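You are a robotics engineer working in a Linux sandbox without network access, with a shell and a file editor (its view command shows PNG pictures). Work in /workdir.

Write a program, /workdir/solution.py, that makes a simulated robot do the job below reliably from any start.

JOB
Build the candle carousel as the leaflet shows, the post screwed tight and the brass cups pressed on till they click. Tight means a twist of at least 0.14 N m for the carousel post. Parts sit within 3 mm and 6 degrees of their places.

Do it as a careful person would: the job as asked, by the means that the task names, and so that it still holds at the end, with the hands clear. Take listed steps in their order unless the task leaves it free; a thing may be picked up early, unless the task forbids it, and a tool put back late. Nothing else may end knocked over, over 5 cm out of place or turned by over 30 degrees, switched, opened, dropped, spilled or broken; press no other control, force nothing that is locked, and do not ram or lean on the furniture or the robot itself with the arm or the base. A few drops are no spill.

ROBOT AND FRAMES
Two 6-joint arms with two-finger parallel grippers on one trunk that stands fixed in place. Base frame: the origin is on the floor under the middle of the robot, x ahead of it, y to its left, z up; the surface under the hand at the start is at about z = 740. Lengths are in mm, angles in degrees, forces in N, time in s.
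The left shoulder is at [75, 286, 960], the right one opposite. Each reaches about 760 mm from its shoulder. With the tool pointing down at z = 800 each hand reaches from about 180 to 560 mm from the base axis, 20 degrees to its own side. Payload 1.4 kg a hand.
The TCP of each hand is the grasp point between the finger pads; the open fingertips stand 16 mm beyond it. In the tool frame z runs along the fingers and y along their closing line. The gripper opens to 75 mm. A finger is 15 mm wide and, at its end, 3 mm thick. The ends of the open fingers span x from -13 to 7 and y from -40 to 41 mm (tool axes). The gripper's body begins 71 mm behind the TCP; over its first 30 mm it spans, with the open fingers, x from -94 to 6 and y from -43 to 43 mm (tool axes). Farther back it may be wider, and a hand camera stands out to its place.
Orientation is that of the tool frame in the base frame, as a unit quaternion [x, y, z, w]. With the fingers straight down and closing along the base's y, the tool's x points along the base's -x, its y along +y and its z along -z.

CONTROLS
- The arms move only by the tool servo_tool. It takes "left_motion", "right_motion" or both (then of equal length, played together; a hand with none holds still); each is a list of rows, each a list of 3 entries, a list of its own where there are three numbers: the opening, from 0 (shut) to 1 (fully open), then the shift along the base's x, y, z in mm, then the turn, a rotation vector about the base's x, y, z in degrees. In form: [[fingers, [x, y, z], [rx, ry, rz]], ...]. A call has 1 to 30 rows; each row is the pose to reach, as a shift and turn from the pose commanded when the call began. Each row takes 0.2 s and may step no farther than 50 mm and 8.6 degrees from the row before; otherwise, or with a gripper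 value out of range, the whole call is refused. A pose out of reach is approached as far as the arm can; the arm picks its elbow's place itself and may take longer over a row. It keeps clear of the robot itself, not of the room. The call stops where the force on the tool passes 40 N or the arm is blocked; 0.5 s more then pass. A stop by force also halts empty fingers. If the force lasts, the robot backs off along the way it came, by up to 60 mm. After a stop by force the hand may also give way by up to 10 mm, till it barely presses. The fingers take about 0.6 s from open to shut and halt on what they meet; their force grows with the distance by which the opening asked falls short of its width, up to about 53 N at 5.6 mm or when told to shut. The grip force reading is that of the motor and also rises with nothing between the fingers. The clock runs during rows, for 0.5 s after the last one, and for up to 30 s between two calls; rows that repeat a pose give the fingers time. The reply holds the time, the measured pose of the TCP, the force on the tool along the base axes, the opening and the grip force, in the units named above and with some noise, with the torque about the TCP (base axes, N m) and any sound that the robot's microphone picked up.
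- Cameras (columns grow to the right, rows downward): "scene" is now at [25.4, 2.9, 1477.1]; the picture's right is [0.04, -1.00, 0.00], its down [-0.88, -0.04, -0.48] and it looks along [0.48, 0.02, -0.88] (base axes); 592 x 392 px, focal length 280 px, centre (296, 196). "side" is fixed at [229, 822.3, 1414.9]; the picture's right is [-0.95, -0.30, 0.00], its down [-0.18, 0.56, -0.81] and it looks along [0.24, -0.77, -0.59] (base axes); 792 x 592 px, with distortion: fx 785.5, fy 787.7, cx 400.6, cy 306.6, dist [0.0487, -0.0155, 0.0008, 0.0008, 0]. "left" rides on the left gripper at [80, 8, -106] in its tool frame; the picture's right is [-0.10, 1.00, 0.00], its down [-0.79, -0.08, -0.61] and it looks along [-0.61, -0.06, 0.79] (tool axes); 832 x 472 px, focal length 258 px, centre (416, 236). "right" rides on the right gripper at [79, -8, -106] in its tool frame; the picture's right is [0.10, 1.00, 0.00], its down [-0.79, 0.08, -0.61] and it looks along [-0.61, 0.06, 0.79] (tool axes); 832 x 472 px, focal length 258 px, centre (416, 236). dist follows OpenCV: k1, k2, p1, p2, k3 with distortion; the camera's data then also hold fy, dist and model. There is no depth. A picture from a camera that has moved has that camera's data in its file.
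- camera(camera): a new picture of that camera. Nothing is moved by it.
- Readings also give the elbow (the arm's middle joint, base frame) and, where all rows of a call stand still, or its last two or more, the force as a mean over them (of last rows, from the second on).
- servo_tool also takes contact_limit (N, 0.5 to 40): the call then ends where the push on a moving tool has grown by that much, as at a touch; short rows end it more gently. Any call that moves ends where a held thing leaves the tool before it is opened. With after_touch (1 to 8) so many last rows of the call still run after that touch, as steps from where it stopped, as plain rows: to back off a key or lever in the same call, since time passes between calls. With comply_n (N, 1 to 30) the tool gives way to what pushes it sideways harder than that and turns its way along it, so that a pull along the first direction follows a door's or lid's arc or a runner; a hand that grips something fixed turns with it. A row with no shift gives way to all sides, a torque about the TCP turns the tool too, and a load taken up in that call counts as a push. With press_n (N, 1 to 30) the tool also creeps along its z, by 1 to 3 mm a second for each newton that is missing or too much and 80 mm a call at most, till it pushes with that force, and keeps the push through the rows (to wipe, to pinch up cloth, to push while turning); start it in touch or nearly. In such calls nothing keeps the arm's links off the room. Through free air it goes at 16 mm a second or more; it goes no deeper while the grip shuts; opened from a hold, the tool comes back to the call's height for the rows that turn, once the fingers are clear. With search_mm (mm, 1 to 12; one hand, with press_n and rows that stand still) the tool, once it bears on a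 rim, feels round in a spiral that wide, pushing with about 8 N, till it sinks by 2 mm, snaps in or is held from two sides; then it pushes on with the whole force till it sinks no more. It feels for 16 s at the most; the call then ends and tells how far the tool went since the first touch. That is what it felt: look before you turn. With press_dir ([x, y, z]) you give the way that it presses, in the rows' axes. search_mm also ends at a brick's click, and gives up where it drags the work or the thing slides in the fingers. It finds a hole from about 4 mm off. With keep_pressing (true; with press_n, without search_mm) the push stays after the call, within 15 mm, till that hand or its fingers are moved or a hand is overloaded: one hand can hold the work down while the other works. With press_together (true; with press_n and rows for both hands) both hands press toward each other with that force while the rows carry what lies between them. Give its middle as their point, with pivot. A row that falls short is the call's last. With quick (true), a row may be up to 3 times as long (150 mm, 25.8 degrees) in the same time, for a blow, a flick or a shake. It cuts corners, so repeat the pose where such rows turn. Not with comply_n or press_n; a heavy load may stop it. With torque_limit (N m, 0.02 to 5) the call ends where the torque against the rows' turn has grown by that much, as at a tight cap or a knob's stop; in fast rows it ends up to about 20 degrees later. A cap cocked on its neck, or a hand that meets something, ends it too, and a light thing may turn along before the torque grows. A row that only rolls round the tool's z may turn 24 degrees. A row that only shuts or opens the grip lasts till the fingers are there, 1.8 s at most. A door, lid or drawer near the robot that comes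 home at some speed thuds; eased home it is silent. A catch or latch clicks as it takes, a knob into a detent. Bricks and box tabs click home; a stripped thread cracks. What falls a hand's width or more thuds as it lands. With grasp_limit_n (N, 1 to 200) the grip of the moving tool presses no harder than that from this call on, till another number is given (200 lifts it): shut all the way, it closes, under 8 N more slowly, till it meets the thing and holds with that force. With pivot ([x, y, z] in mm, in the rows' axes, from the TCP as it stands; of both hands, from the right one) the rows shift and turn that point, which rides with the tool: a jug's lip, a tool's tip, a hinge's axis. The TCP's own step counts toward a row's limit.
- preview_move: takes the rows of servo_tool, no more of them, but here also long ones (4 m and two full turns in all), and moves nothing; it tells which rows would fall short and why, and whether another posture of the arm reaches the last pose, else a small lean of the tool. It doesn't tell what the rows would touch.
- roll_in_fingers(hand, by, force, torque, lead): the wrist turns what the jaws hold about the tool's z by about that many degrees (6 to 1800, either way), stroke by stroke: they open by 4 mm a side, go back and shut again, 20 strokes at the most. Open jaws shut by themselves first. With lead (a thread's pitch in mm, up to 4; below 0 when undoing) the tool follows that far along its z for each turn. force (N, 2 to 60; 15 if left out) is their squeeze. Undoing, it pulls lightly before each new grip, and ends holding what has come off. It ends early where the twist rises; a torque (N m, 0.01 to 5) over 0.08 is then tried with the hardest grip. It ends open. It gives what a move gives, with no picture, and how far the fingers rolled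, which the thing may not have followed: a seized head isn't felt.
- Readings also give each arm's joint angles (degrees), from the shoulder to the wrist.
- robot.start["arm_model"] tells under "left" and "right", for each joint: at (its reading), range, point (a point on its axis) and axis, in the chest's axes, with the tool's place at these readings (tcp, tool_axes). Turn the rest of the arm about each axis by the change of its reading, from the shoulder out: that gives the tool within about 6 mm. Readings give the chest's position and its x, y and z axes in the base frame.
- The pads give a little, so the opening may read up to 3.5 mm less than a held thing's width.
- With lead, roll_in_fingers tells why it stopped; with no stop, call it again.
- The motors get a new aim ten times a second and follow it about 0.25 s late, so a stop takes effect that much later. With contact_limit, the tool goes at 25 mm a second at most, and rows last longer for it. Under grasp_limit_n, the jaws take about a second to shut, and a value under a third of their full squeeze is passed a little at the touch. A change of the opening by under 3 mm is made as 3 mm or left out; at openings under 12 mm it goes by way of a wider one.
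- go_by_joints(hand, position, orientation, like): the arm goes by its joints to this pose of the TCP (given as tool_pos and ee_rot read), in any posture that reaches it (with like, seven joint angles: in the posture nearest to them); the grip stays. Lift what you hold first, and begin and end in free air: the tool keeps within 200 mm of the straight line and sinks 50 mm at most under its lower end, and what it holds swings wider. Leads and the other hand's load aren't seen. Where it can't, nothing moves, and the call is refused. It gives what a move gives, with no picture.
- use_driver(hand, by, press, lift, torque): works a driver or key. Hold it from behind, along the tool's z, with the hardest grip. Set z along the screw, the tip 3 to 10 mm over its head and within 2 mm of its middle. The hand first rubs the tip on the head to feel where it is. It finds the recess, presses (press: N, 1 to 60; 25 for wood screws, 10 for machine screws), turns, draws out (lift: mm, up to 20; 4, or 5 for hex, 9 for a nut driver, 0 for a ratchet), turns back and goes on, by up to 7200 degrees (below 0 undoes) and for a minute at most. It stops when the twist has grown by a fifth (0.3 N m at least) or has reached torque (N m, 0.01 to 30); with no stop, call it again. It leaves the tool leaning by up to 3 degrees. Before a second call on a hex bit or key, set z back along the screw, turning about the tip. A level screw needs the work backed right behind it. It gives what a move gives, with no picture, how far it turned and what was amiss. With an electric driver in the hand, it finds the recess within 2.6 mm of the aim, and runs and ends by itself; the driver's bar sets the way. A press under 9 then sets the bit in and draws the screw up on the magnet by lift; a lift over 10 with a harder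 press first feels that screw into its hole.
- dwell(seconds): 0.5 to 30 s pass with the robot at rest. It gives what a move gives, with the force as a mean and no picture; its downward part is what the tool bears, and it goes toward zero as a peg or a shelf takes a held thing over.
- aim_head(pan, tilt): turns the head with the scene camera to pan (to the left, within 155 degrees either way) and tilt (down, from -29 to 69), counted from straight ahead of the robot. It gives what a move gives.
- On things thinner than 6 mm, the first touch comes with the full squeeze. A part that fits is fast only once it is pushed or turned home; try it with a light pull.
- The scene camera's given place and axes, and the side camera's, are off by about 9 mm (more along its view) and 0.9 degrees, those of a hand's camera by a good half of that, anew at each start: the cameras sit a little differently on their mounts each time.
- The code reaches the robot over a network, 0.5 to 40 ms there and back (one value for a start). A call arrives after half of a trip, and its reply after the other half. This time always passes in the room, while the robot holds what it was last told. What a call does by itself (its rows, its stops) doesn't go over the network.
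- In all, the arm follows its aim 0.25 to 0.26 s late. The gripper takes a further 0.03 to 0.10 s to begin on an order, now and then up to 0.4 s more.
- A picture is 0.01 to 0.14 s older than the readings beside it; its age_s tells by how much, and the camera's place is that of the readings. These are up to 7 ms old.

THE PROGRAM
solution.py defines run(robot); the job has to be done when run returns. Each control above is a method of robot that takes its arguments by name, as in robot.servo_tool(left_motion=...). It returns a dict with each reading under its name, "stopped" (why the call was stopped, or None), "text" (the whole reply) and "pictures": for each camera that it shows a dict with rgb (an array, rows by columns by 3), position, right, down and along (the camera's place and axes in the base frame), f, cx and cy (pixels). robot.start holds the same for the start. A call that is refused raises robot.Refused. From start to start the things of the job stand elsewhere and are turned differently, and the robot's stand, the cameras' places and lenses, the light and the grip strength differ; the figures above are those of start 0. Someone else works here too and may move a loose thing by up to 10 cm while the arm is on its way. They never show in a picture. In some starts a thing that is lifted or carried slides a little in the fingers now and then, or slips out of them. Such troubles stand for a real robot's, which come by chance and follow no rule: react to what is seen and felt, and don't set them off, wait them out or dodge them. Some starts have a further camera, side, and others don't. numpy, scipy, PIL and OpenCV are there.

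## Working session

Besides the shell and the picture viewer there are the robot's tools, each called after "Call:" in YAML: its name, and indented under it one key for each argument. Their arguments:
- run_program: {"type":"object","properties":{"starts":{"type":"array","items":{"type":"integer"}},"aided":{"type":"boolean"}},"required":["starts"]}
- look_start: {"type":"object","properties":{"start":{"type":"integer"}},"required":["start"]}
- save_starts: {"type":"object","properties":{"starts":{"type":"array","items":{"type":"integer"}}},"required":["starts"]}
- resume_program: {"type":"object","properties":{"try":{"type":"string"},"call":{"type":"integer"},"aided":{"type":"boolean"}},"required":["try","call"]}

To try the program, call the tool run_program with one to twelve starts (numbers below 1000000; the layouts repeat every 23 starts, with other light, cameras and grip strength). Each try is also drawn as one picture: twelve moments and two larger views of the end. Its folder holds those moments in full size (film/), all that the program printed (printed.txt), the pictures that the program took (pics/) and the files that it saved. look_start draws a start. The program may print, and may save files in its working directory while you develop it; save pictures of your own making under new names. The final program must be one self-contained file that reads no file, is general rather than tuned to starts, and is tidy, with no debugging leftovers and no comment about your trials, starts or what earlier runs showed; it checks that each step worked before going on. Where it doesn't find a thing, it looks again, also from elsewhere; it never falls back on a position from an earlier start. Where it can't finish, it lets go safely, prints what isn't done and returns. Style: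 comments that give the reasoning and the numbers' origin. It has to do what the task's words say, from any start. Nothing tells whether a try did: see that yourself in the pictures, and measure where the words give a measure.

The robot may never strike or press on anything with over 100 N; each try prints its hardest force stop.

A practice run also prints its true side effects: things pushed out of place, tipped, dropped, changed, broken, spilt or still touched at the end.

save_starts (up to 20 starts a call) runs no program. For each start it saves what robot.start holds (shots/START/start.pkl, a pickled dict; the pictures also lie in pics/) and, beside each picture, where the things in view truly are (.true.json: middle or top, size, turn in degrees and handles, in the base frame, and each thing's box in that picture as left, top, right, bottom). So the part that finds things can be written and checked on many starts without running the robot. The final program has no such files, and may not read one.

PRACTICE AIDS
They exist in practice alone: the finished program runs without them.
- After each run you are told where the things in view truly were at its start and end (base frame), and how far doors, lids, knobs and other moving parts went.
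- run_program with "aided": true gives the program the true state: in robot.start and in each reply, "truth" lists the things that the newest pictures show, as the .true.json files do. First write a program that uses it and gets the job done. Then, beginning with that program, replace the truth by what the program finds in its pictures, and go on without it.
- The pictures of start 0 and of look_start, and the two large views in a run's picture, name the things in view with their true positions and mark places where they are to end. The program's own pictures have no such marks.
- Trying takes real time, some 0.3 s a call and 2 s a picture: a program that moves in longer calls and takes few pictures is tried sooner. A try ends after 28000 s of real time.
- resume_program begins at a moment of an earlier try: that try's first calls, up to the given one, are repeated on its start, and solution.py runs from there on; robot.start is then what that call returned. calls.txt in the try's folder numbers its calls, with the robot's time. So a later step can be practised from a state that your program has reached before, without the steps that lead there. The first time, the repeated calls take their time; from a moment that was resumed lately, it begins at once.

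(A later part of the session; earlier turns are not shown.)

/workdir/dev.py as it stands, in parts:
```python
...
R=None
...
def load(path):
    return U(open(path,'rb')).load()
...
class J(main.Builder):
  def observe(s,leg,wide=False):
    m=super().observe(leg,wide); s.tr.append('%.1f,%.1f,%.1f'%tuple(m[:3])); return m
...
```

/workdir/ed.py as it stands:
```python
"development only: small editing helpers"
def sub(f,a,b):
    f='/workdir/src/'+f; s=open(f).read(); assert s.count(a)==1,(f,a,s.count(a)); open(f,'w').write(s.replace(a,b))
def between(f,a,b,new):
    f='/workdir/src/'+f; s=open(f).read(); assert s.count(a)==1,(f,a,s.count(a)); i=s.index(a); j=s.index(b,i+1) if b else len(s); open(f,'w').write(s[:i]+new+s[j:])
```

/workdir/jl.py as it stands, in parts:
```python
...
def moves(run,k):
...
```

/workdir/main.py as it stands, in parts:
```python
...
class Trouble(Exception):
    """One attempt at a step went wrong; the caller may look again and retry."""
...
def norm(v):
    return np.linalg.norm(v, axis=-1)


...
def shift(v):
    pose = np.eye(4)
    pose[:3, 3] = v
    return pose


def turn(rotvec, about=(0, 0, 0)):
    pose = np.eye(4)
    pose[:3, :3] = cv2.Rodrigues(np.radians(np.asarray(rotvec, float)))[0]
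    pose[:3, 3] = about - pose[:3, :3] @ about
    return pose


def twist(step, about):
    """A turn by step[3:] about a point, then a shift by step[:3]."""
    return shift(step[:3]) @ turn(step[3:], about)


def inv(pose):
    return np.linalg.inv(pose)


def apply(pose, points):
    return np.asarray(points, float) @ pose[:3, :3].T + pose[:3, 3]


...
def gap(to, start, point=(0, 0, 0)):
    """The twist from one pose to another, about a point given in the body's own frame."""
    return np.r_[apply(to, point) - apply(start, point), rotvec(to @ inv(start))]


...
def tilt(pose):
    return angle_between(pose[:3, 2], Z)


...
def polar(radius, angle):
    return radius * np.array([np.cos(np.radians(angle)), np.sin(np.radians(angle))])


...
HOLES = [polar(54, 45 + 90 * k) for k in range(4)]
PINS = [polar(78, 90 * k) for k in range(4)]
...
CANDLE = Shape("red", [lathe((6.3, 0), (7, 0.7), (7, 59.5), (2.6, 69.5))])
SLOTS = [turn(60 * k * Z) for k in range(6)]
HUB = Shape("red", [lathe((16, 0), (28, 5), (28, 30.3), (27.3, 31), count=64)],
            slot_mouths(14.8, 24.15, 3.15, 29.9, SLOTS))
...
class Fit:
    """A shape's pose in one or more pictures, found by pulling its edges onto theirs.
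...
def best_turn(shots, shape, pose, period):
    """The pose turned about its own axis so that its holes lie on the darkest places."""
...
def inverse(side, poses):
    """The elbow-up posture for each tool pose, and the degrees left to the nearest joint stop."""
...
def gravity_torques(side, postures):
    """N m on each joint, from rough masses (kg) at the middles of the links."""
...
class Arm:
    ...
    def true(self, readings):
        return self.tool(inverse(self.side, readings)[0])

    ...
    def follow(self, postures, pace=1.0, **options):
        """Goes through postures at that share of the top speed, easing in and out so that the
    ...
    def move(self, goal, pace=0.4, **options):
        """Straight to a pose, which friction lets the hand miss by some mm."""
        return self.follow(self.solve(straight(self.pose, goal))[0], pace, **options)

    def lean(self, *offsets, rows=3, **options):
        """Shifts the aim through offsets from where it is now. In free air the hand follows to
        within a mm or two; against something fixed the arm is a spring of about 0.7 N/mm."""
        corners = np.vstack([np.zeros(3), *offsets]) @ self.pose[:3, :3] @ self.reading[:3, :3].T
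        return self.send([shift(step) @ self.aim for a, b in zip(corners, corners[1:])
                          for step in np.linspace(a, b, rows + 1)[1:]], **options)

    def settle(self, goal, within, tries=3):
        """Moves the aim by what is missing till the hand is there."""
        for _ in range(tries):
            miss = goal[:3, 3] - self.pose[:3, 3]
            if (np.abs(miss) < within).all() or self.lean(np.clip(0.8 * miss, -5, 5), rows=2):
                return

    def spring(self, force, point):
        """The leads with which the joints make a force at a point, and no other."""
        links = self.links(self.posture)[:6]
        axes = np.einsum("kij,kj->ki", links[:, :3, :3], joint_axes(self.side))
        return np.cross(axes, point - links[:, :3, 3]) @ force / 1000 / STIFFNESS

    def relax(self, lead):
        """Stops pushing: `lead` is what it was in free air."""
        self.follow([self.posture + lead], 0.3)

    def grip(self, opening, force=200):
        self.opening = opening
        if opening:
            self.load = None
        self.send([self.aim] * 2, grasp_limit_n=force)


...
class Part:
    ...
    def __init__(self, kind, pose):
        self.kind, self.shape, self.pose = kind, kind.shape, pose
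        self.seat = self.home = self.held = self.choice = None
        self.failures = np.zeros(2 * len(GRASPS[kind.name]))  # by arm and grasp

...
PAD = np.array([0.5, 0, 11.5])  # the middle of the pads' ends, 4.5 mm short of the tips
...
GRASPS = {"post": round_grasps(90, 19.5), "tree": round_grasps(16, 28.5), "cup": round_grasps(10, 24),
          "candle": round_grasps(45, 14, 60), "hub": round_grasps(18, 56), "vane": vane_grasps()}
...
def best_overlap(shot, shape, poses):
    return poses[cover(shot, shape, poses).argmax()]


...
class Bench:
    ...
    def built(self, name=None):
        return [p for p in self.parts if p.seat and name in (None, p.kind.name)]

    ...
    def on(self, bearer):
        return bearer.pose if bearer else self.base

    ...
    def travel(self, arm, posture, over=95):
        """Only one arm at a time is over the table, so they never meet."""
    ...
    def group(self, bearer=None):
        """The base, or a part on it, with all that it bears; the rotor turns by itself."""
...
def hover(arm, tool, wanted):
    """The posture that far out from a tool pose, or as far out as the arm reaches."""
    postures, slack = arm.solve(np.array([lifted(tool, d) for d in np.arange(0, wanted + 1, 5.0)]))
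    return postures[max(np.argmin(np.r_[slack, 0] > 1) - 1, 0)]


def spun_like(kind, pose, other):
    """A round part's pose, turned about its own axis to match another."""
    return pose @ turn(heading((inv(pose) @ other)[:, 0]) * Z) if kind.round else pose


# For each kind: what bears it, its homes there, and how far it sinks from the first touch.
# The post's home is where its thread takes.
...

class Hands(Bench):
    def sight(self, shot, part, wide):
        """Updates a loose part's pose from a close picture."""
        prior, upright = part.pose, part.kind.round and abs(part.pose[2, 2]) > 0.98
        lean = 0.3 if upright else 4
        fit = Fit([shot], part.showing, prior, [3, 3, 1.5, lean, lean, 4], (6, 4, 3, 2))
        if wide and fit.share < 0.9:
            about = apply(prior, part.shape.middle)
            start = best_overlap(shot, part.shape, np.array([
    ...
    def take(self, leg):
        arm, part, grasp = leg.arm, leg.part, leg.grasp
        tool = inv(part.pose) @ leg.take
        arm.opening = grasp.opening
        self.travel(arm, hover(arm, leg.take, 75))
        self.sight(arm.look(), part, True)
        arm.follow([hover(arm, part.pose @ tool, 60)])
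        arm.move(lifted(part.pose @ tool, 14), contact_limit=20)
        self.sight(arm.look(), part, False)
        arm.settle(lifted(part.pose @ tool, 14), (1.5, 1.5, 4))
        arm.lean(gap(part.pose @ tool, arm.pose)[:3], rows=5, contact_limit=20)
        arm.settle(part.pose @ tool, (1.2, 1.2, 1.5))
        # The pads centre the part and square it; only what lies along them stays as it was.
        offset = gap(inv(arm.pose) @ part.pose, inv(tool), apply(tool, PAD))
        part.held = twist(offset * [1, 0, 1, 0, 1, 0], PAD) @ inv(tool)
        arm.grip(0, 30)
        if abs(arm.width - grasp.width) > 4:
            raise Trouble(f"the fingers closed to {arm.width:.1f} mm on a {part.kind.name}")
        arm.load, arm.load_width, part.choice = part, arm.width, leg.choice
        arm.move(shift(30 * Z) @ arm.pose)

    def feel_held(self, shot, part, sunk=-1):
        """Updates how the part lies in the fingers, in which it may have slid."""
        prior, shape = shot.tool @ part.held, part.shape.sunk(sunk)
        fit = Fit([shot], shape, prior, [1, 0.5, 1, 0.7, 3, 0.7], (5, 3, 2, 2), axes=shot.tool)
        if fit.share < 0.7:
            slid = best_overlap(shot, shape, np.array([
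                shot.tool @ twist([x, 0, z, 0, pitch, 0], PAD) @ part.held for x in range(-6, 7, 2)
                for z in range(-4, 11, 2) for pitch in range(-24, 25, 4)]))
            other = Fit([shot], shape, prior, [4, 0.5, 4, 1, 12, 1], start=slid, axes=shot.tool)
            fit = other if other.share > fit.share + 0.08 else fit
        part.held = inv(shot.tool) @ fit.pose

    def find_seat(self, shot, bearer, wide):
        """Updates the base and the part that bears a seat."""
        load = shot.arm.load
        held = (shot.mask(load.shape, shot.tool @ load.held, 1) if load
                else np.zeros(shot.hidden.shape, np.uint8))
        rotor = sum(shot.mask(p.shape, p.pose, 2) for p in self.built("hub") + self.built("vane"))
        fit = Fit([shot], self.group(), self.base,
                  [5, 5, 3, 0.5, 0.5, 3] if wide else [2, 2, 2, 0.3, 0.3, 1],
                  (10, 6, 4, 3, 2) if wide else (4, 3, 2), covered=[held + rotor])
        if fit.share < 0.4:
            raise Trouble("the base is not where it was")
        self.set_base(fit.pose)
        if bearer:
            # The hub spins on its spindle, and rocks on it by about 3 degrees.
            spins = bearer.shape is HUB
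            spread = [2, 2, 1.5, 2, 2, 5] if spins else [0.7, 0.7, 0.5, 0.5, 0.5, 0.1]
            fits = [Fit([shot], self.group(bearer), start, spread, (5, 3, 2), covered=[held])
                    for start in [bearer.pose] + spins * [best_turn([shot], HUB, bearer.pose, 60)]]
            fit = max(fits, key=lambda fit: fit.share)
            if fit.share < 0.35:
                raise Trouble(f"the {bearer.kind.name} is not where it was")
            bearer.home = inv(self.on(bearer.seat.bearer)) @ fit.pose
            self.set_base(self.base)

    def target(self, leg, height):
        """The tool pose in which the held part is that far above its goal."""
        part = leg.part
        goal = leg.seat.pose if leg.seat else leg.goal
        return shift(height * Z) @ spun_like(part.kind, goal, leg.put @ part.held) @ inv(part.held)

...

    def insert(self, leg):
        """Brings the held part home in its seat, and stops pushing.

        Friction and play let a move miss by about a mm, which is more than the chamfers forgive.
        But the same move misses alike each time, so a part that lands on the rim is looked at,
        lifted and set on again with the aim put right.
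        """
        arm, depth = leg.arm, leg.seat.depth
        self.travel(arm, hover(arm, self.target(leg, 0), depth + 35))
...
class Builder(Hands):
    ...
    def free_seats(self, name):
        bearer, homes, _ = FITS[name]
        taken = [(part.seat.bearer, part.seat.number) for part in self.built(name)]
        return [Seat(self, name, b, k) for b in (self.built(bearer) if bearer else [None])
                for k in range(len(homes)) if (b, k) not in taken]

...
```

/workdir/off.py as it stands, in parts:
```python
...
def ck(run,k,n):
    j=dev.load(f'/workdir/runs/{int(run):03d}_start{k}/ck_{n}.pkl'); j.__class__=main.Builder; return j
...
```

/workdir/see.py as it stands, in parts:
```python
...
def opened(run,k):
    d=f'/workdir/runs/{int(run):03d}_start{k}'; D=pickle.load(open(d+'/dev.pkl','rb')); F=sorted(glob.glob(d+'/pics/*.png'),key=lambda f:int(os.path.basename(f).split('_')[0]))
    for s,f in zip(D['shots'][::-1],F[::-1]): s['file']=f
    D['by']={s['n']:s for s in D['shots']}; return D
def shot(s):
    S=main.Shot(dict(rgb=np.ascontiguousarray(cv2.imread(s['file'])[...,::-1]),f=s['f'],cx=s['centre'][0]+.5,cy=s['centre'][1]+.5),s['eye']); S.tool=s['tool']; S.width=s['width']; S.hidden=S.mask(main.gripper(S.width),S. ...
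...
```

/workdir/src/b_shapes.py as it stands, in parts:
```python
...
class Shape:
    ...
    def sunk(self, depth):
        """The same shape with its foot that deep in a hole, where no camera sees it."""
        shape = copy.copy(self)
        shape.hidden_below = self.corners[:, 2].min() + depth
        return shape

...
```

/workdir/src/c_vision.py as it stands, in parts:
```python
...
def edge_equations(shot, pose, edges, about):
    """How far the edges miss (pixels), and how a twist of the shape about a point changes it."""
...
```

```bash
cd /workdir; cat jl.py trk.py; cat exp4.py
```

```text
"development only: python jl.py RUN START from to: joint leads and motions"
from off import *
import see,sys,glob
np.set_printoptions(precision=2,suppress=True,linewidth=200,sign=' ',floatmode='fixed')
def moves(run,k):
    D=see.opened(run,k); cks=sorted(int(f.split('_')[-1][:-4]) for f in glob.glob(f'/workdir/runs/{int(run):03d}_start{k}/ck_*.pkl')); aim=None; out=[]; Q={}
    for n,name,kw,r in D['log']:
        if n-1 in cks: j=ck(run,k,n-1); aim={a.name:a.aim for a in j.arms}; Q={a.name:a.posture for a in j.arms}
        if aim and name=='servo_tool':
            h='left' if 'left_motion' in kw else 'right'; side=1 if h=='left' else -1; row=kw[h+'_motion'][-1]; old=aim[h]
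            aim[h]=twist(np.r_[row[1],row[2]],aim[h][:3,3])@aim[h]; rd=shift(r[h+'_tool_pos']); rd[:3,:3]=Rotation.from_quat(r[h+'_ee_rot']).as_matrix()
            if r['stopped'] or 'out of reach' in r['text']: aim[h]=rd
            q=inverse(side,rd)[0]; a=inverse(side,aim[h])[0]
            out.append(dict(n=n,h=h,q=q,dq=q-Q[h],da=a-inverse(side,old)[0],lead=a-q,F=np.array(r[h+'_contact_force']),rows=kw[h+'_motion'],rd=rd,aim=aim[h],stop=r['stopped'])); Q[h]=q
    return out
if __name__=='__main__':
    a,b=map(int,sys.argv[3:5])
    for m in moves(*sys.argv[1:3]):
        if a<=m['n']<=b: print(m['n'],m['h'][0],'%2d'%len(m['rows']),'da',m['da'][:5],'dq',m['dq'][:5],'lead',m['lead'][:5],'Fz %.0f'%m['F'][2])
"development only: python trk.py RUN START x y z [from to step]: crops round a place over time"
import sys,see,vw,cv2
from main import *
D=see.opened(*sys.argv[1:3]); c=np.array(sys.argv[3:6],float); a,b,n=map(int,(sys.argv[6:9] or (0,9999,12))); ims=[];lab=[]
for s in D['shots']:
    p=(c-s['eye'][:3,3])@s['eye'][:3,:3]; uv=p[:2]/p[2]*s['f']+s['centre']
    if a<=s['n']<=b and p[2]>30 and 10<uv[0]<820 and 10<uv[1]<460:
        S=see.shot(s)
        if S.sees(uv[None])[0]: h=int(min(70*258/p[2],200)); ims.append(see.draw(S,[],(h,h),90/h,c)); lab.append(s['n'])
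k=np.unique(np.linspace(0,len(ims)-1,n).round().astype(int)); vw.montage([ims[i] for i in k],6,'v/a.png',[lab[i] for i in k])
from main import *
import pickle
np.set_printoptions(precision=1,suppress=True,linewidth=220)
def go(robot):
    arm=Arm(robot,'right'); out={}
    def call(rows,**k):
        arm.note(robot.servo_tool(right_motion=[[1,list(map(float,r)),[0,0,0]] for r in rows],**k)); arm.aim=shift(rows[-1])@arm.aim
        return np.r_[gap(arm.reading,arm.aim),arm.force,arm.reply['clock']]
    arm.follow([inverse(-1,tool_pose([420,-300,900],0,10))[0]])
    line=lambda a,b,n:list(np.linspace(a,b,n+1)[1:]); O=np.zeros(3)
    out['zero2']=[call([O]*2) for k in range(10)]
    out['zero8']=[call([O]*8) for k in range(6)]
    out['dwell']=[np.r_[gap((arm.note(robot.dwell(seconds=1)),arm.reading)[1],arm.aim),arm.force,0] for k in range(5)]
    out['cyc3']=[call(line(O,16*Z,3)+line(16*Z,O,3)) for k in range(10)]
    out['cyc10']=[call(line(O,16*Z,3)+line(16*Z,O,12)) for k in range(10)]
    out['cyc6mm']=[call(line(O,6*Z,3)+line(6*Z,O,3)) for k in range(10)]
    out['down1']=[call([-Z]) for k in range(12)]
    out['down3']=[call(line(O,-3*Z,3)) for k in range(10)]
    out['y1']=[call([.7*Y]) for k in range(12)]
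    out['x1']=[call([.7*X]) for k in range(12)]
    out['cl']=[call(line(O,16*Z,3)+line(16*Z,O,3),contact_limit=30) for k in range(8)]
    for k,v in out.items():
        v=np.array(v); print(k,'x',v[:,0],'y',v[:,1],'z',v[:,2],'rot sd',v[:,3:6].std(0).round(2).tolist())
    pickle.dump(out,open('out.pkl','wb'))
```

```bash
cd /workdir; cat > fr.py <<'E'
from jl import *
import vw
rows=[];ims=[]
for k in (0,2,4,5,6):
    M=moves(25,k)
    for h in ('left','right'):
        side=1 if h=='left' else -1
        m=[x for x in M if x['h']==h and not x['stop'] and x['rd'][2,3]>815 and np.abs(x['lead']).max()<3 and norm(x['F'])<6 and norm(np.array(x['rows'][-1][1]))>8]
        if len(m)<25: continue
        L=np.array([x['lead'] for x in m]); Q=np.array([x['q'] for x in m])
        # direction of the last rows
        S=[]
        for x in m:
            r=x['rows']; end=x['aim']; back=r[max(len(r)-4,0)] if len(r)>3 else [0,[0,0,0],[0,0,0]]
            start=inv(twist(np.r_[r[-1][1],r[-1][2]],np.zeros(3))); R0=turn(r[-1][2])[:3,:3].T@end[:3,:3]; p0=end[:3,3]-r[-1][1]
            b=np.eye(4); b[:3,:3]=turn(back[2])[:3,:3]@R0; b[:3,3]=p0+back[1]; S.append(inverse(side,end)[0]-inverse(side,b)[0])
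        S=np.array(S); G=gravity_torques(side,Q); out=[]
        for j in range(6):
            u=np.abs(S[:,j])>0.5; A=np.c_[np.ones(u.sum()),np.sign(S[u,j]),G[u,j]]; c=np.linalg.lstsq(A,L[u,j],rcond=None)[0]; out.append('j%d n%d b%.2f L%.2f g%.2f sd%.2f'%(j+1,u.sum(),*c,(A@c-L[u,j]).std()))
        print(k,h[0],' | '.join(out[:5]))
E
python fr.py
```

```text
0 l j1 n44 b-0.04 L0.16 g0.00 sd0.13 | j2 n47 b-0.12 L0.28 g0.00 sd0.25 | j3 n48 b-0.50 L0.09 g0.12 sd0.35 | j4 n30 b-0.10 L0.10 g-0.08 sd0.24 | j5 n13 b-0.04 L0.01 g-2.65 sd0.10
0 r j1 n45 b-0.07 L0.17 g0.00 sd0.17 | j2 n63 b-0.33 L0.21 g0.02 sd0.24 | j3 n73 b-0.55 L0.22 g0.13 sd0.43 | j4 n56 b-0.18 L0.20 g-0.08 sd0.45 | j5 n16 b-0.09 L0.19 g2.34 sd0.12
2 r j1 n13 b0.11 L-0.02 g0.00 sd0.34 | j2 n82 b-0.29 L0.26 g0.06 sd0.53 | j3 n92 b0.07 L0.26 g-0.05 sd0.45 | j4 n93 b0.08 L0.30 g0.25 sd0.38 | j5 n10 b0.22 L0.43 g8.15 sd0.31
4 l j1 n38 b0.21 L0.16 g0.00 sd0.16 | j2 n47 b-0.19 L0.31 g0.04 sd0.35 | j3 n49 b2.90 L0.42 g-0.66 sd0.64 | j4 n32 b0.34 L0.17 g1.31 sd0.78 | j5 n9 b0.24 L0.02 g-4.59 sd0.04
4 r j1 n40 b-0.04 L0.12 g0.00 sd0.13 | j2 n48 b-0.19 L0.19 g0.02 sd0.33 | j3 n54 b0.88 L0.15 g-0.17 sd0.37 | j4 n35 b0.06 L0.38 g0.18 sd0.35 | j5 n11 b0.06 L-0.06 g-6.25 sd0.11
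5 l j1 n43 b-0.15 L0.08 g0.00 sd0.19 | j2 n69 b-0.43 L0.21 g0.05 sd0.46 | j3 n74 b-2.34 L0.20 g0.49 sd0.50 | j4 n57 b-0.20 L0.40 g-0.22 sd0.57 | j5 n21 b0.35 L0.09 g-0.01 sd0.14
5 r j1 n40 b-0.01 L0.11 g0.00 sd0.09 | j2 n65 b0.15 L0.30 g-0.02 sd0.23 | j3 n71 b-0.94 L0.22 g0.15 sd0.31 | j4 n52 b0.22 L0.23 g-0.12 sd0.43 | j5 n13 b-0.02 L0.18 g-1.45 sd0.12
6 r j1 n21 b-0.02 L0.10 g0.00 sd0.21 | j2 n96 b-0.28 L0.29 g0.04 sd0.37 | j3 n109 b0.43 L0.24 g-0.09 sd0.43 | j4 n112 b0.00 L0.27 g0.19 sd0.44 | j5 n14 b-0.13 L0.20 g0.80 sd0.19
```

```bash
cd /workdir; python see.py 25 6 | awk '$1>473 && $1<521' | cut -c1-230; python see.py 25 6 485 487 489 491 493 495 h=110 z=1.7
```

```text
475 r take CANDLE 0.93/45 [-3.2  2.4 -1.7  0.  -0.   1.3]
478 r take CANDLE 0.90/63 [ 2.6  0.6 -0.4 -0.  -0.   0.9]
486 r observe CANDLE 0.97/59 [ 1.1  0.7 -0.4  0.5 -1.1 -0. ] BASE 0.78/486 [-0.1 -0.1 -0.3  0.1  0.2 -0.2] CUP 0.95/62 [-0.5  0.8  0.5 -0.   0.2 -0. ]
488 r observe CANDLE 0.90/59 [ 0.   0.  -0.1 -0.5  0.7 -0. ] BASE 0.84/626 [ 0.1 -0.7 -0.3  0.   0.  -0.1] CUP 0.97/58 [-0.3 -0.1  0.2  0.   0.1  0. ]
490 r observe CANDLE 0.88/42 [ 0.6  0.5 -0.   0.5 -0.4 -0. ] BASE 0.79/740 [ 0.1  0.3 -0.2  0.1 -0.  -0. ] CUP 0.92/61 [-0.1 -0.   0.1 -0.1 -0.  -0. ]
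493 r observe CANDLE 0.90/39 [ 0.5  0.3  0.1  0.2 -0.4 -0. ] BASE 0.80/739 [-0.3 -0.7 -0.8 -0.1  0.1 -0. ] CUP 0.90/62 [-0.1 -0.1  0.1 -0.1  0.  -0. ]
495 r observe CANDLE 0.95/39 [ 0.3  0.2 -0.1  0.3 -0.4 -0. ] BASE 0.79/739 [-0.6  0.4 -0.1 -0.1  0.   0.1] CUP 0.90/62 [-0.1 -0.   0.1 -0.   0.  -0. ]
499 r observe CANDLE 0.85/60 [-1.5 -0.8 -0.5 -1.2  2.4 -0. ] BASE 0.82/674 [ 0.5  1.3  1.4  0.1 -0.2  0.1] CUP 0.91/55 [-0.   0.   0.1  0.   0.  -0. ]
501 r observe CANDLE 0.90/42 [ 0.7  0.3  0.1  0.2 -0.7  0. ] BASE 0.80/703 [ 0.3 -1.2 -0.6 -0.   0.1 -0.2] CUP 0.93/57 [-0.1 -0.2  0.2 -0.1 -0.  -0. ]
504 r observe CANDLE 0.90/40 [ 0.3  0.2  0.1  0.2 -0.3 -0. ] BASE 0.79/718 [-1.   1.  -0.4 -0.   0.   0.2] CUP 0.96/57 [-0.1 -0.   0.2 -0.   0.  -0. ]
506 r observe CANDLE 0.90/39 [ 0.2  0.1  0.1  0.  -0.2 -0. ] BASE 0.78/718 [-0.4  0.6 -0.1  0.   0.1  0. ] CUP 0.91/58 [-0.1 -0.   0.1 -0.1 -0.  -0. ]
510 r observe CANDLE 0.92/60 [-1.3 -0.8 -0.2 -1.4  1.9  0. ] BASE 0.83/660 [ 2.1 -1.4  1.5  0.1 -0.3 -0.2] CUP 0.93/56 [-0.1 -0.1  0.1  0.2  0.1  0. ]
512 r observe CANDLE 0.85/61 [ 0.2  0.1 -0.3  0.1 -0.1 -0. ] BASE 0.79/704 [-0.7  0.2 -0.7  0.   0.1 -0. ] CUP 0.92/59 [-0.   0.1  0.   0.1 -0.  -0. ]
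514 r observe CANDLE 0.95/42 [ 0.7  0.5 -0.2  0.7 -0.9 -0. ] BASE 0.80/719 [ 0.4 -0.5 -0.  -0.  -0.  -0. ] CUP 0.95/60 [ 0.   0.  -0.  -0.1 -0.  -0. ]
517 r observe CANDLE 0.71/24 [-0.3 -0.   0.   0.1  0.4 -0. ] BASE 0.72/824 [-0.7  0.  -0.4 -0.   0.1 -0. ] CUP 0.94/66 [-0.1  0.  -0.1  0.   0.1 -0. ]Traceback (most recent call last):
  File "/workdir/see.py", line 26, in <module>
    s=opened(A[0],k)['by'][int(a)]; last={f['shape']:f for f in s['fits']}; h=int(o.get('h',90))
      ~~~~~~~~~~~~~~~~~~~~^^^^^^^^
KeyError: 485
```

```bash
cd /workdir; python see.py 25 6 486 488 490 495 506 517 h=70 z=3
```

```text
(no output)
```

View /workdir/v/a.png

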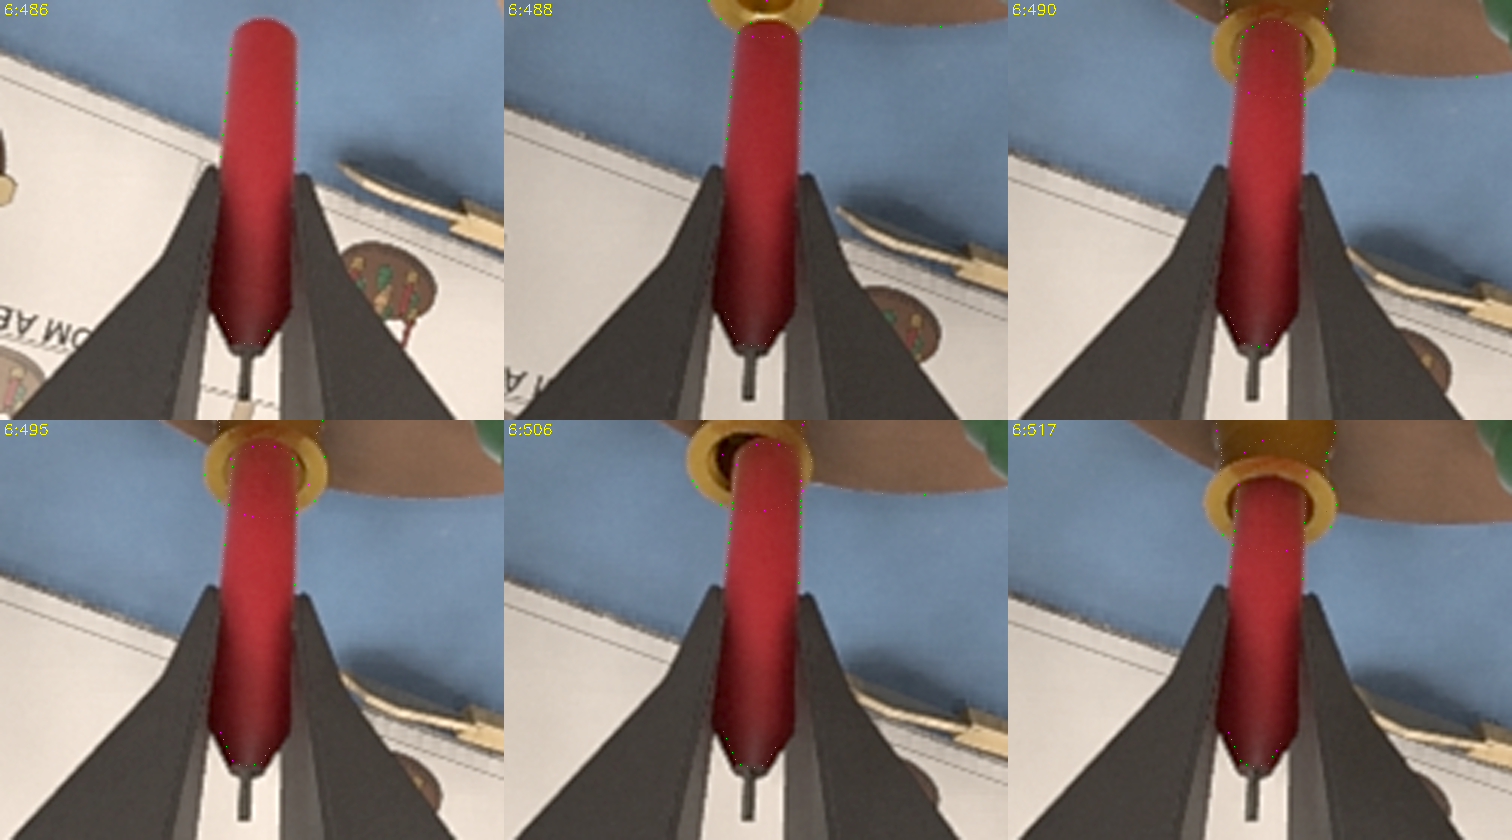

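```bash
cd /workdir; cat > dz.py <<'E'
from off import *
import see,sys
for k in sys.argv[2:]:
    D=see.opened(sys.argv[1],k); seq=[]
    for s in D['shots']:
        if s['tag']=='observe': seq.append(s)
        elif seq:
            if s['tag']=='install' and len(seq)<12:
                name=seq[0]['fits'][0]['shape']; shape=getattr(main,name)
                def held(s): return inv(s['tool'])@[f for f in s['fits'] if f['shape']==name][-1]['pose']
                def base(s): return [f for f in s['fits'] if f['shape']=='BASE'][-1]['pose']
                H=inv(seq[0]['tool'])@seq[0]['fits'][0]['prior']; H1=held(seq[1])
                z=lambda s,H:(inv(base(s))@s['tool']@H)[2,3]
                print(k,name,'grasp',np.array([z(s,H) for s in seq[2:]]),'seen',np.array([z(s,H1) for s in seq[2:]]), 'dH',gap(H1,H)[[0,2,4]])
            seq=[]
E
python dz.py 25 2 6 0 4 5
```

```text
2 POST grasp [28.2 23.9] seen [29.2 24.8] dH [ 0.  -1.   0.2]
2 TREE grasp [22.6 15.9 15.9] seen [23.2 16.4 16.4] dH [-0.3 -0.6 -0.1]
2 TREE grasp [20.5 20.4 13.5 13.5] seen [22. 22. 15. 15.] dH [-1.  -1.4  1.6]
2 TREE grasp [15.3 15.3] seen [15.9 15.8] dH [ 1.  -0.5  0.7]
2 CUP grasp [25.6 25.8 20.9] seen [26.8 27.  22.1] dH [-1.2 -1.  -0.8]
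2 CUP grasp [22.3] seen [21.9] dH [-0.4  0.5 -0.9]
2 CUP grasp [26.  21.2] seen [26.3 21.5] dH [-0.3 -0.3 -0.8]
2 CUP grasp [24.8 25.6 24.9 24.  25.6 22.2] seen [25.3 26.2 25.5 24.6 26.2 22.8] dH [-0.5 -0.4  5.9]
2 CANDLE grasp [44.1 41.6 30.6] seen [43.2 40.7 29.8] dH [1.3 0.4 2.9]
2 CANDLE grasp [39.6 28.5] seen [40.5 29.4] dH [-0.1 -0.9  0.2]
2 CANDLE grasp [37.8 28.5] seen [39.3 30.1] dH [-0.1 -1.6  1.1]
2 HUB grasp [154.2 143.1] seen [155.9 144.8] dH [-2.3 -0.9 -0. ]
6 POST grasp [24.5 24.5] seen [25.  24.9] dH [-0.2 -0.4  0.2]
6 TREE grasp [14.4 14.4] seen [15.3 15.3] dH [-0.4 -0.9  0.8]
6 TREE grasp [14.8 14.8] seen [15.9 15.9] dH [-1.5 -0.9 -0.8]
6 TREE grasp [19.2 12.9 12.9] seen [21.4 14.9 14.9] dH [ 3.  -5.3  7.7]
6 TREE grasp [22.2 15.  15.1] seen [23.  15.9 15.9] dH [-0.4 -0.8  0. ]
6 CUP grasp [26.4 21.7] seen [26.4 21.7] dH [-1.3  0.2 -1.1]
6 CUP grasp [25.8 25.6 25.5 23.4 25.4 20.6] seen [26.5 26.4 26.2 24.2 26.2 21.4] dH [-2.5 -0.4 -1.3]
6 CUP grasp [25.3 19.9] seen [25.3 19.9] dH [ 0.1 -0.1  5.2]
6 CUP grasp [26.4 24.4] seen [25.6 23.6] dH [1.  0.1 3.5]
6 CANDLE grasp [39.4 29.7] seen [39.4 29.6] dH [ 2.1 -0.8  3.3]
6 CANDLE grasp [36.8 29. ] seen [38.6 30.9] dH [-0.6 -1.8 -0.2]
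6 CANDLE grasp [41.4 41.3 41.3 54.9 40.2 27.2] seen [41.3 41.2 41.2 54.8 40.1 27.1] dH [-0.3  0.2  0.5]
6 HUB grasp [154.7 144.5] seen [155.4 145.1] dH [-0.5 -0.5  0.3]
0 POST grasp [29.8 27.7 22.7] seen [31.6 29.5 24.5] dH [-0.2 -1.9  0.7]
0 TREE grasp [20.7 20.8 19.2 13.9 14. ] seen [22.3 22.4 20.8 15.5 15.5] dH [-1.3 -1.5  0.3]
0 TREE grasp [20.3 14.5 13.3] seen [22.3 16.4 15.2] dH [ 2.4 -4.9  7.2]
0 TREE grasp [22.7 16.3 16.2] seen [23.3 16.8 16.7] dH [ 0.2 -0.6 -0.3]
0 TREE grasp [22.2 16.  15. ] seen [22.3 16.1 15.2] dH [-3.3  4.1 -4.7]
0 CUP grasp [25.3 20.4] seen [26.2 21.3] dH [-1.2 -0.7 -0.4]
0 CUP grasp [27.  21.6] seen [27.2 21.8] dH [-1.1 -0.1 -1. ]
4 POST grasp [28.7 28.7 28.6 42.2 26.9 21.2] seen [28.8 28.8 28.8 42.3 27.1 21.3] dH [-0.1 -0.1 -1.1]
4 TREE grasp [20.4 15.4 15.4] seen [21. 16. 16.] dH [ 0.2 -0.6 -0.1]
4 TREE grasp [22.1 20.2 15.1 15.1] seen [23.6 21.7 16.6 16.6] dH [-0.8 -1.5 -0. ]
5 TREE grasp [19.3 13.5 13.4] seen [20.6 14.7 14.6] dH [-1.4 -0.5 -0.7]
5 TREE grasp [14.7 14.5] seen [15.1 14.9] dH [ 4.4 -5.1  6.8]
5 TREE grasp [20.7 18.9 20.6 14.2 13. ] seen [20.9 19.1 20.8 14.4 13.3] dH [-1.6  2.  -1.9]
5 CUP grasp [25.3 20.5] seen [26.9 22.1] dH [-1.8 -1.3 -1.5]
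5 CUP grasp [25.4 20.8] seen [26.9 22.3] dH [-3.1 -1.  -1.5]
```

```bash
cd /workdir; cat > dz2.py <<'E'
from off import *
import see,sys
for k in sys.argv[2:]:
    D=see.opened(sys.argv[1],k); R={}
    for s in D['shots']:
        if s['tag']=='observe':
            b=[f for f in s['fits'] if f['shape']=='BASE']
            if b: R.setdefault((s['fits'][0]['shape'],s['arm'][0]),[]).append([s['eye'][2,3]-740,b[-1]['pose'][2,3]-740,tilt(b[-1]['pose']),b[-1]['share'],*b[-1]['doubt'][2:5]])
    for n,v in R.items(): print(k,n,len(v),np.round(np.mean(v,0),2).tolist(),np.std(v,0)[1].round(1))
E
python dz2.py 25 2 6; python - <<'E'
import json,glob
for f in sorted(glob.glob('/workdir/shots/[0-5]/pics/*right.json')): d=json.load(open(f)); print({k:v for k,v in d.items() if k in('f','cx','cy','fy','dist','model')})
d=json.load(open(glob.glob('/workdir/shots/0/pics/*scene.true.json')[0]))
L=d if isinstance(d,list) else d.get('things',d)
seen=set()
for t in L:
    if t['name'] not in seen: seen.add(t['name']); print({k:v for k,v in t.items() if k!='box'})
E
```

```text
2 ('POST', 'r') 4 [229.15, -0.07, 0.16, 0.9, 0.12, 0.13, 0.13] 0.3
2 ('TREE', 'r') 29 [118.49, -0.58, 0.32, 0.87, 0.07, 0.04, 0.07] 0.4
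2 ('CUP', 'r') 20 [123.62, -0.09, 0.21, 0.7, 0.06, 0.04, 0.04] 0.4
2 ('CANDLE', 'r') 26 [198.41, -0.18, 0.21, 0.84, 0.09, 0.04, 0.05] 0.3
2 ('HUB', 'r') 4 [262.71, 0.12, 0.17, 0.83, 0.17, 0.07, 0.09] 0.5
6 ('POST', 'r') 4 [209.44, -0.34, 0.18, 0.95, 0.11, 0.12, 0.11] 0.3
6 ('TREE', 'r') 18 [128.33, -0.67, 0.33, 0.84, 0.06, 0.04, 0.05] 0.4
6 ('CUP', 'r') 20 [117.01, -0.32, 0.39, 0.72, 0.07, 0.04, 0.05] 0.6
6 ('CANDLE', 'r') 29 [173.17, -0.52, 0.2, 0.8, 0.06, 0.04, 0.04] 0.5
6 ('HUB', 'r') 4 [260.35, -0.24, 0.3, 0.84, 0.16, 0.06, 0.08] 0.3
{'f': 257.8, 'cx': 416.0, 'cy': 236.0}
{'f': 257.8, 'cx': 416.0, 'cy': 236.0}
{'f': 257.8, 'cx': 416.0, 'cy': 236.0}
{'f': 257.8, 'cx': 416.0, 'cy': 236.0}
{'f': 257.8, 'cx': 416.0, 'cy': 236.0}
{'f': 257.8, 'cx': 416.0, 'cy': 236.0}
{'name': 'carousel base', 'centre': [450.0, -5.0, 757.0], 'size': [200.0, 200.0, 34.0], 'yaw': -90.0, 'tilt': 0, 'foot_top_z': [740.0, 774.0]}
{'name': 'red taper candle', 'centre': [557.0, -210.0, 785.0], 'size': [14.0, 14.0, 78.0], 'yaw': -109.0, 'tilt': 0, 'foot_top_z': [746.0, 824.0]}
{'name': 'wax fir tree', 'centre': [638.0, -260.0, 768.0], 'size': [29.0, 29.0, 56.0], 'yaw': -90.0, 'tilt': 0, 'foot_top_z': [740.0, 796.0]}
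{'name': 'rotor hub', 'centre': [422.0, 332.0, 755.0], 'size': [56.0, 56.0, 31.0], 'yaw': -119.0, 'tilt': 0, 'foot_top_z': [740.0, 771.0]}
{'name': 'rotor vane', 'centre': [468.0, 157.0, 746.0], 'size': [100.0, 34.0, 30.0], 'yaw': -61.0, 'tilt': 32, 'foot_top_z': [717.0, 776.0]}
```

```bash
cd /workdir; cat > dz3.py <<'E'
from off import *
import see,sys
for k in sys.argv[2:]:
    D=see.opened(sys.argv[1],k); S=D['shots']
    for i,s in enumerate(S):
        if s['tag']=='install' and s['fits'][-1]['shape'] in('HUB','CANDLE'):
            for t in S[i-3:i+1]:
                b=[f for f in t['fits'] if f['shape']=='BASE'][-1]['pose']
                print(k,t['n'],t['tag'],*['%s %s %.2f'%(f['shape'],(inv(b)@f['pose'])[:3,3],f['share']) for f in t['fits'] if f['shape']!='BASE'],'tool',(inv(b)@t['tool'])[2,3].round(1),[r for n,_,_,r in D['log'] if n==t['n']-1][0][t['arm']+'_contact_force'])
E
python dz3.py 25 2 | tail -12; python dz3.py 25 6 | tail -4
```

```text
2 459 observe CANDLE [-78.4  -0.4  56.6] 0.85 CUP [-79.1  -0.9  20.3] 0.93 tool 110.5 [1.5, 0.3, -1.0]
2 461 observe CANDLE [-78.6   0.8  40.3] 0.78 CUP [-79.3  -1.1  20.6] 0.84 tool 94.4 [-0.4, -0.3, -0.4]
2 464 observe CANDLE [-78.2   0.5  28.9] 0.70 CUP [-79.6  -1.4  20.9] 0.86 tool 83.3 [-0.5, -1.2, 2.1]
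2 468 install CUP [-79.6  -1.5  21.2] 0.85 CANDLE [-79.5  -1.1  31.8] 0.90 tool 121.7 [-0.9, -0.7, -1.0]
2 481 observe CANDLE [ -1.3 -78.7  57.3] 0.88 CUP [ -0.7 -78.4  20.3] 0.92 tool 112.4 [3.5, 1.0, -0.5]
2 483 observe CANDLE [  0.3 -78.1  39.4] 0.76 CUP [ -0.9 -78.5  20.5] 0.84 tool 94.4 [-0.2, -0.6, 0.9]
2 486 observe CANDLE [  0.4 -78.3  30.2] 0.75 CUP [ -1.2 -78.5  20.6] 0.93 tool 85.1 [1.9, -0.2, 4.2]
2 490 install CUP [ -1.1 -78.6  20.6] 0.92 CANDLE [ -1.2 -78.7  31.8] 0.90 tool 122.7 [0.3, 0.5, -0.7]
2 503 observe HUB [ -2.5  -0.4 169.4] 0.91 POST [-0.1  0.  20.4] 0.95 tool 196.5 [1.0, 0.3, -1.5]
2 505 observe HUB [  1.9   0.8 155.9] 0.94 POST [-0.1 -0.1 20.6] 0.96 tool 182.9 [0.8, -0.2, 0.4]
2 508 observe HUB [  2.    0.8 144.7] 0.93 POST [-0.2 -0.2 20.7] 0.97 tool 171.8 [1.9, 1.1, 3.8]
2 512 install POST [ 0.7  0.3 18. ] 0.99 HUB [  1.5   0.7 144.9] 0.99 tool 212.7 [-4.2, -1.9, -2.0]
6 533 observe HUB [ -2.3  -0.3 165.6] 0.89 POST [-0.2 -0.3 20.2] 0.96 tool 193.5 [1.8, -0.1, 0.0]
6 535 observe HUB [  0.7   0.  155.4] 0.90 POST [-0.3 -0.2 20.4] 0.96 tool 183.2 [3.1, 0.2, 0.6]
6 538 observe HUB [  0.1  -0.6 145.1] 0.89 POST [-0.6 -0.4 20.5] 0.96 tool 173.0 [1.2, 0.8, 4.3]
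6 542 install POST [ 0.3  0.1 17.8] 0.97 HUB [ -0.4  -0.9 144.8] 0.96 tool 210.3 [-2.9, -0.9, -0.8]
```

```bash
cd /workdir; cat > cs.py <<'E'
from off import *
import see,sys
D=see.opened(25,6)
for n in (486,488,490,493,495,499,501,504,506,510,512,514,517):
    t=D['by'][n]; b=[f for f in t['fits'] if f['shape']=='BASE'][-1]['pose']; print(n,(inv(b)@t['tool'])[:3,3],end=' ')
print()
# shape of seated candles, pose fixed by the base
rows=[]
for k in (2,6):
    D=see.opened(25,k); j=ck(25,k,max(D['marks']))
    for s in D['shots']:
        b=[f for f in s['fits'] if f['shape']=='BASE']
        if not b: continue
        m=max(x for x in D['marks'] if x<=s['n']); jj=ck(25,k,m); C=[c for c in jj.built('candle')]
        if not C: continue
        S=see.shot(s); b=b[-1]['pose']
        for c in C:
            pose=b@shift([*PINS[c.seat.bearer.seat.number],32]); d=norm(apply(pose,[0,0,45])-S.eye[:3,3])
            f=Fit([S],CANDLE.sunk(13),pose,[1,1,.01,1,1,.01],(4,3,2))
            if f.share<.7 or f.count<30 or d>220: continue
            e=f.edges[0]; miss,sl=edge_equations(S,f.pose,e,np.zeros(3)); ok=e[3]>.3; z=e[0][:,2]; mm=-miss*d/258
            rows.append([d]+[np.median(mm[ok&(z>a)&(z<=bb)]) if (ok&(z>a)&(z<=bb)).sum()>1 else np.nan for a,bb in((13,35),(35,58),(58,62),(62,69),(69,70))])
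rows=np.array(rows); np.set_printoptions(precision=2)
for a,b in((0,120),(120,160),(160,220)): u=(rows[:,0]>a)&(rows[:,0]<=b); print(a,b,u.sum(),np.nanmedian(rows[u,1:],0))
E
python cs.py 2>&1 | grep -v Warn
```

```text
  return np.nanmean(a, axis, out=out, keepdims=keepdims)
486 [ 72.9   0.5 135.6] 488 [ 72.9   0.7 115.7] 490 [73.4 -1.  97.3] 493 [73.8 -1.  97.3] 495 [73.8 -1.  97.3] 499 [ 71.2  -4.  107.7] 501 [73.1  3.7 99.6] 504 [74.2  4.1 97.5] 506 [74.1  4.1 97.4] 510 [ 67.7   0.  107.7] 512 [ 75.3   0.7 101.6] 514 [ 73.2  -1.3 100.4] 517 [75.6  0.4 84.5] 
0 120 0 [nan nan nan nan nan]
120 160 17 [-0.02 -0.01  0.23 -0.04 -0.78]
160 220 29 [-0.13 -0.12  0.01 -0.1  -0.26]
```

```bash
cd /workdir; python - <<'E'
from ed import *
between('j_handle.py','# For each kind: what bears it','class Hands','''# For each kind: what bears it, its homes there, the height above its home at which it meets
# the rim, and the height below which it is surely in. The post's home is where its thread takes.
FITS = {"post": (None, [shift(25.5 * Z)], 8.5, 1.5),
        "tree": (None, [shift([*hole, 15]) for hole in HOLES], 7, 3),
        "cup": (None, [shift([*pin, 20]) for pin in PINS], 6.5, 3.6),
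        "candle": ("cup", [shift(12 * Z)], 12.4, 3),
        "hub": ("post", [shift(125.5 * Z)], 11, 3),
        "vane": ("hub", [slot @ shift([19.5, 0, 31]) for slot in SLOTS], 13, 3)}


class Seat:
    """A place for a part: `home` is its pose on the part that bears it, or else on the base."""

    def __init__(self, bench, name, bearer, number):
        self.bench, self.bearer, self.number = bench, bearer, number
        _, homes, self.depth, self.inside = FITS[name]
        self.home = homes[number]
        self.hides = {"tree": 5, "candle": 12.4, "vane": 13}.get(name, -1)

    @property
    def pose(self):
        return self.bench.on(self.bearer) @ self.home


''')
between('j_handle.py','    def feel_held','    def find_seat','''    def feel_held(self, shot, part, sunk=-1):
        """Updates how the part lies in the fingers, in which it may have slid.

        One picture hardly tells how far away it is. So each fit starts anew from how it was
        gripped, and errors along the line of sight don't add up.
        """
        prior, shape = shot.tool @ part.gripped, part.shape.sunk(sunk)
        fit = Fit([shot], shape, prior, [1, 0.5, 1.3, 0.7, 3, 0.7], (5, 3, 2, 2),
                  shot.tool @ part.held, shot.tool)
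        if fit.share < 0.7:
            slid = best_overlap(shot, shape, np.array([
                shot.tool @ twist([x, 0, z, 0, pitch, 0], PAD) @ part.held for x in range(-6, 7, 2)
                for z in range(-4, 11, 2) for pitch in range(-24, 25, 4)]))
            other = Fit([shot], shape, prior, [4, 0.5, 4, 1, 12, 1], start=slid, axes=shot.tool)
            fit = other if other.share > fit.share + 0.08 else fit
        part.held = inv(shot.tool) @ fit.pose
        moved = gap(fit.pose, prior, part.shape.middle)
        if sunk < 0 and fit.share > 0.7 and (norm(moved[:3]) > 2.5 or norm(moved[3:]) > 5):
            part.gripped = part.held

''')
sub('j_handle.py',"        part.held = twist(offset * [1, 0, 1, 0, 1, 0], PAD) @ inv(tool)","        part.held = part.gripped = twist(offset * [1, 0, 1, 0, 1, 0], PAD) @ inv(tool)")
sub('g_world.py',"self.seat = self.home = self.held = self.choice = None","self.seat = self.home = self.held = self.gripped = self.choice = None")
sub('j_handle.py','''            fits = [Fit([shot], self.group(bearer), start, spread, (5, 3, 2), covered=[held])
                    for start in [bearer.pose] + spins * [best_turn([shot], HUB, bearer.pose, 60)]]
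''','''            prior = spun_like(bearer.kind, bearer.seat.pose, bearer.pose)
            fits = [Fit([shot], self.group(bearer), start, spread, (5, 3, 2), covered=[held])
                    for start in [prior] + spins * [best_turn([shot], HUB, prior, 60)]]
''')
between('j_handle.py','    def insert',None,'''    def line_up(self, leg):
        """Brings the held part to 3 mm over the rim, as exactly as friction lets it."""
        height = leg.seat.depth + 3
        for _ in range(3):
            leg.arm.settle(self.target(leg, height), (0.5, 0.5, 1.2), 5)
            miss = self.observe(leg)
            if norm(miss[:2]) < 1.2 and miss[2] > height - 2:
                break
        return miss

    def feel_down(self, leg, radius):
        """Lowers the part in small circles till it is held up, pushing with 3 N or so.

        A move misses by about a mm, which is more than the chamfers forgive. The circles take
        the part over the hole while it barely touches, and keep it from jamming on the way in.
        """
        arm, step = leg.arm, 3.5
        top = arm.pose[2, 3]
        for turns in range(1, 9):
            arm.lean(*[[*polar(radius * (k < 9), 45 * k + 100 * turns), -step * k / 9]
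                       for k in range(1, 10)], rows=1)
            if turns * step - (top - arm.pose[2, 3]) > 4.5:
                break

    def insert(self, leg):
        """Brings the held part home in its seat, and stops pushing."""
        arm, depth = leg.arm, leg.seat.depth
        self.travel(arm, hover(arm, self.target(leg, 0), depth + 35))
        self.observe(leg, True)
        arm.move(self.target(leg, depth + 9), 0.3)
        for attempt in range(6):
            self.line_up(leg)
            lead, snaps = arm.lead, arm.snaps
            self.feel_down(leg, 2 + attempt % 3 / 2)
            height = self.observe(leg)[2]
            home = height < leg.seat.inside and self.press(leg, lead, snaps)
            arm.relax(lead)
            if home:
                return
            arm.lean((depth + 8 - height) * Z)
        raise Trouble(f"a {leg.part.kind.name} does not go into its seat")

    def press(self, leg, lead, snaps):
        """Pushes a cup straight down, harder and harder till it snaps."""
        arm = leg.arm
        if leg.part.kind.name != "cup":
            return True
        arm.grip(0)
        floating, foot = arm.posture + lead, (arm.pose @ leg.part.held)[:3, 3]
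        for newtons in range(12, 45, 4):
            stopped = arm.follow([floating + arm.spring(-newtons * Z, foot)], 0.3)
            if stopped or arm.snaps > snaps:
                break
        return arm.snaps > snaps
''')
sub('k_job.py',"bearer, homes, _ = FITS[name]","bearer, homes = FITS[name][:2]")
E
python build.py
cat > exp5.py <<'E'
import dev,main,numpy as np,pickle,traceback
from main import *
rng=np.random.default_rng(1); OUT=[]
class J(dev.J):
  def insert(s,leg):
    arm,depth=leg.arm,leg.seat.depth; name=leg.part.kind.name
    s.travel(arm,hover(arm,s.target(leg,0),depth+35)); s.observe(leg,True)
    for k in range(8 if len(s.built(name))!=1 else 0):
        arm.move(s.target(leg,depth+9),0.3); n=dev.R.n; m=s.line_up(leg); calls=dev.R.n-n
        off=polar([0,2][k//4],rng.uniform(0,360)); radius=[0,1.5,2.5,3.5][k%4]
        if k//4: arm.settle(shift([*off,0])@s.target(leg,depth+3),(.5,.5,1.2),4); m=(arm.pose@leg.part.held-leg.seat.pose)[:3,3]
        lead=arm.lead; b=s.base; n=dev.R.n; s.feel_down(leg,radius); F=arm.force; turns=dev.R.n-n; e=s.observe(leg)
        OUT.append(dict(name=name,choice=leg.choice%len(GRASPS[name]),radius=radius,m=m,e=e,calls=calls,turns=turns,F=F,base=gap(s.base,b),n=n)); pickle.dump(OUT,open('out.pkl','wb'))
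        arm.relax(lead); arm.lean((depth+8-e[2])*Z)
    s.tr=s.tr[:4]; super().insert(leg)
def go(robot):
    dev.J=J; dev.go(robot)
E
cat > solution.py <<'E'
import sys; sys.path.insert(0,'/workdir')
import exp5
def run(robot): exp5.go(robot)
E
sed -i 's/; \[(setattr(p.seat,.hides.,-1),setattr(p.seat,.depth.,8.5)) for p in job.built(.post.)\]//' dev.py; grep -n "setattr" dev.py; python -c "import exp5"
```

```text
(no output)
```

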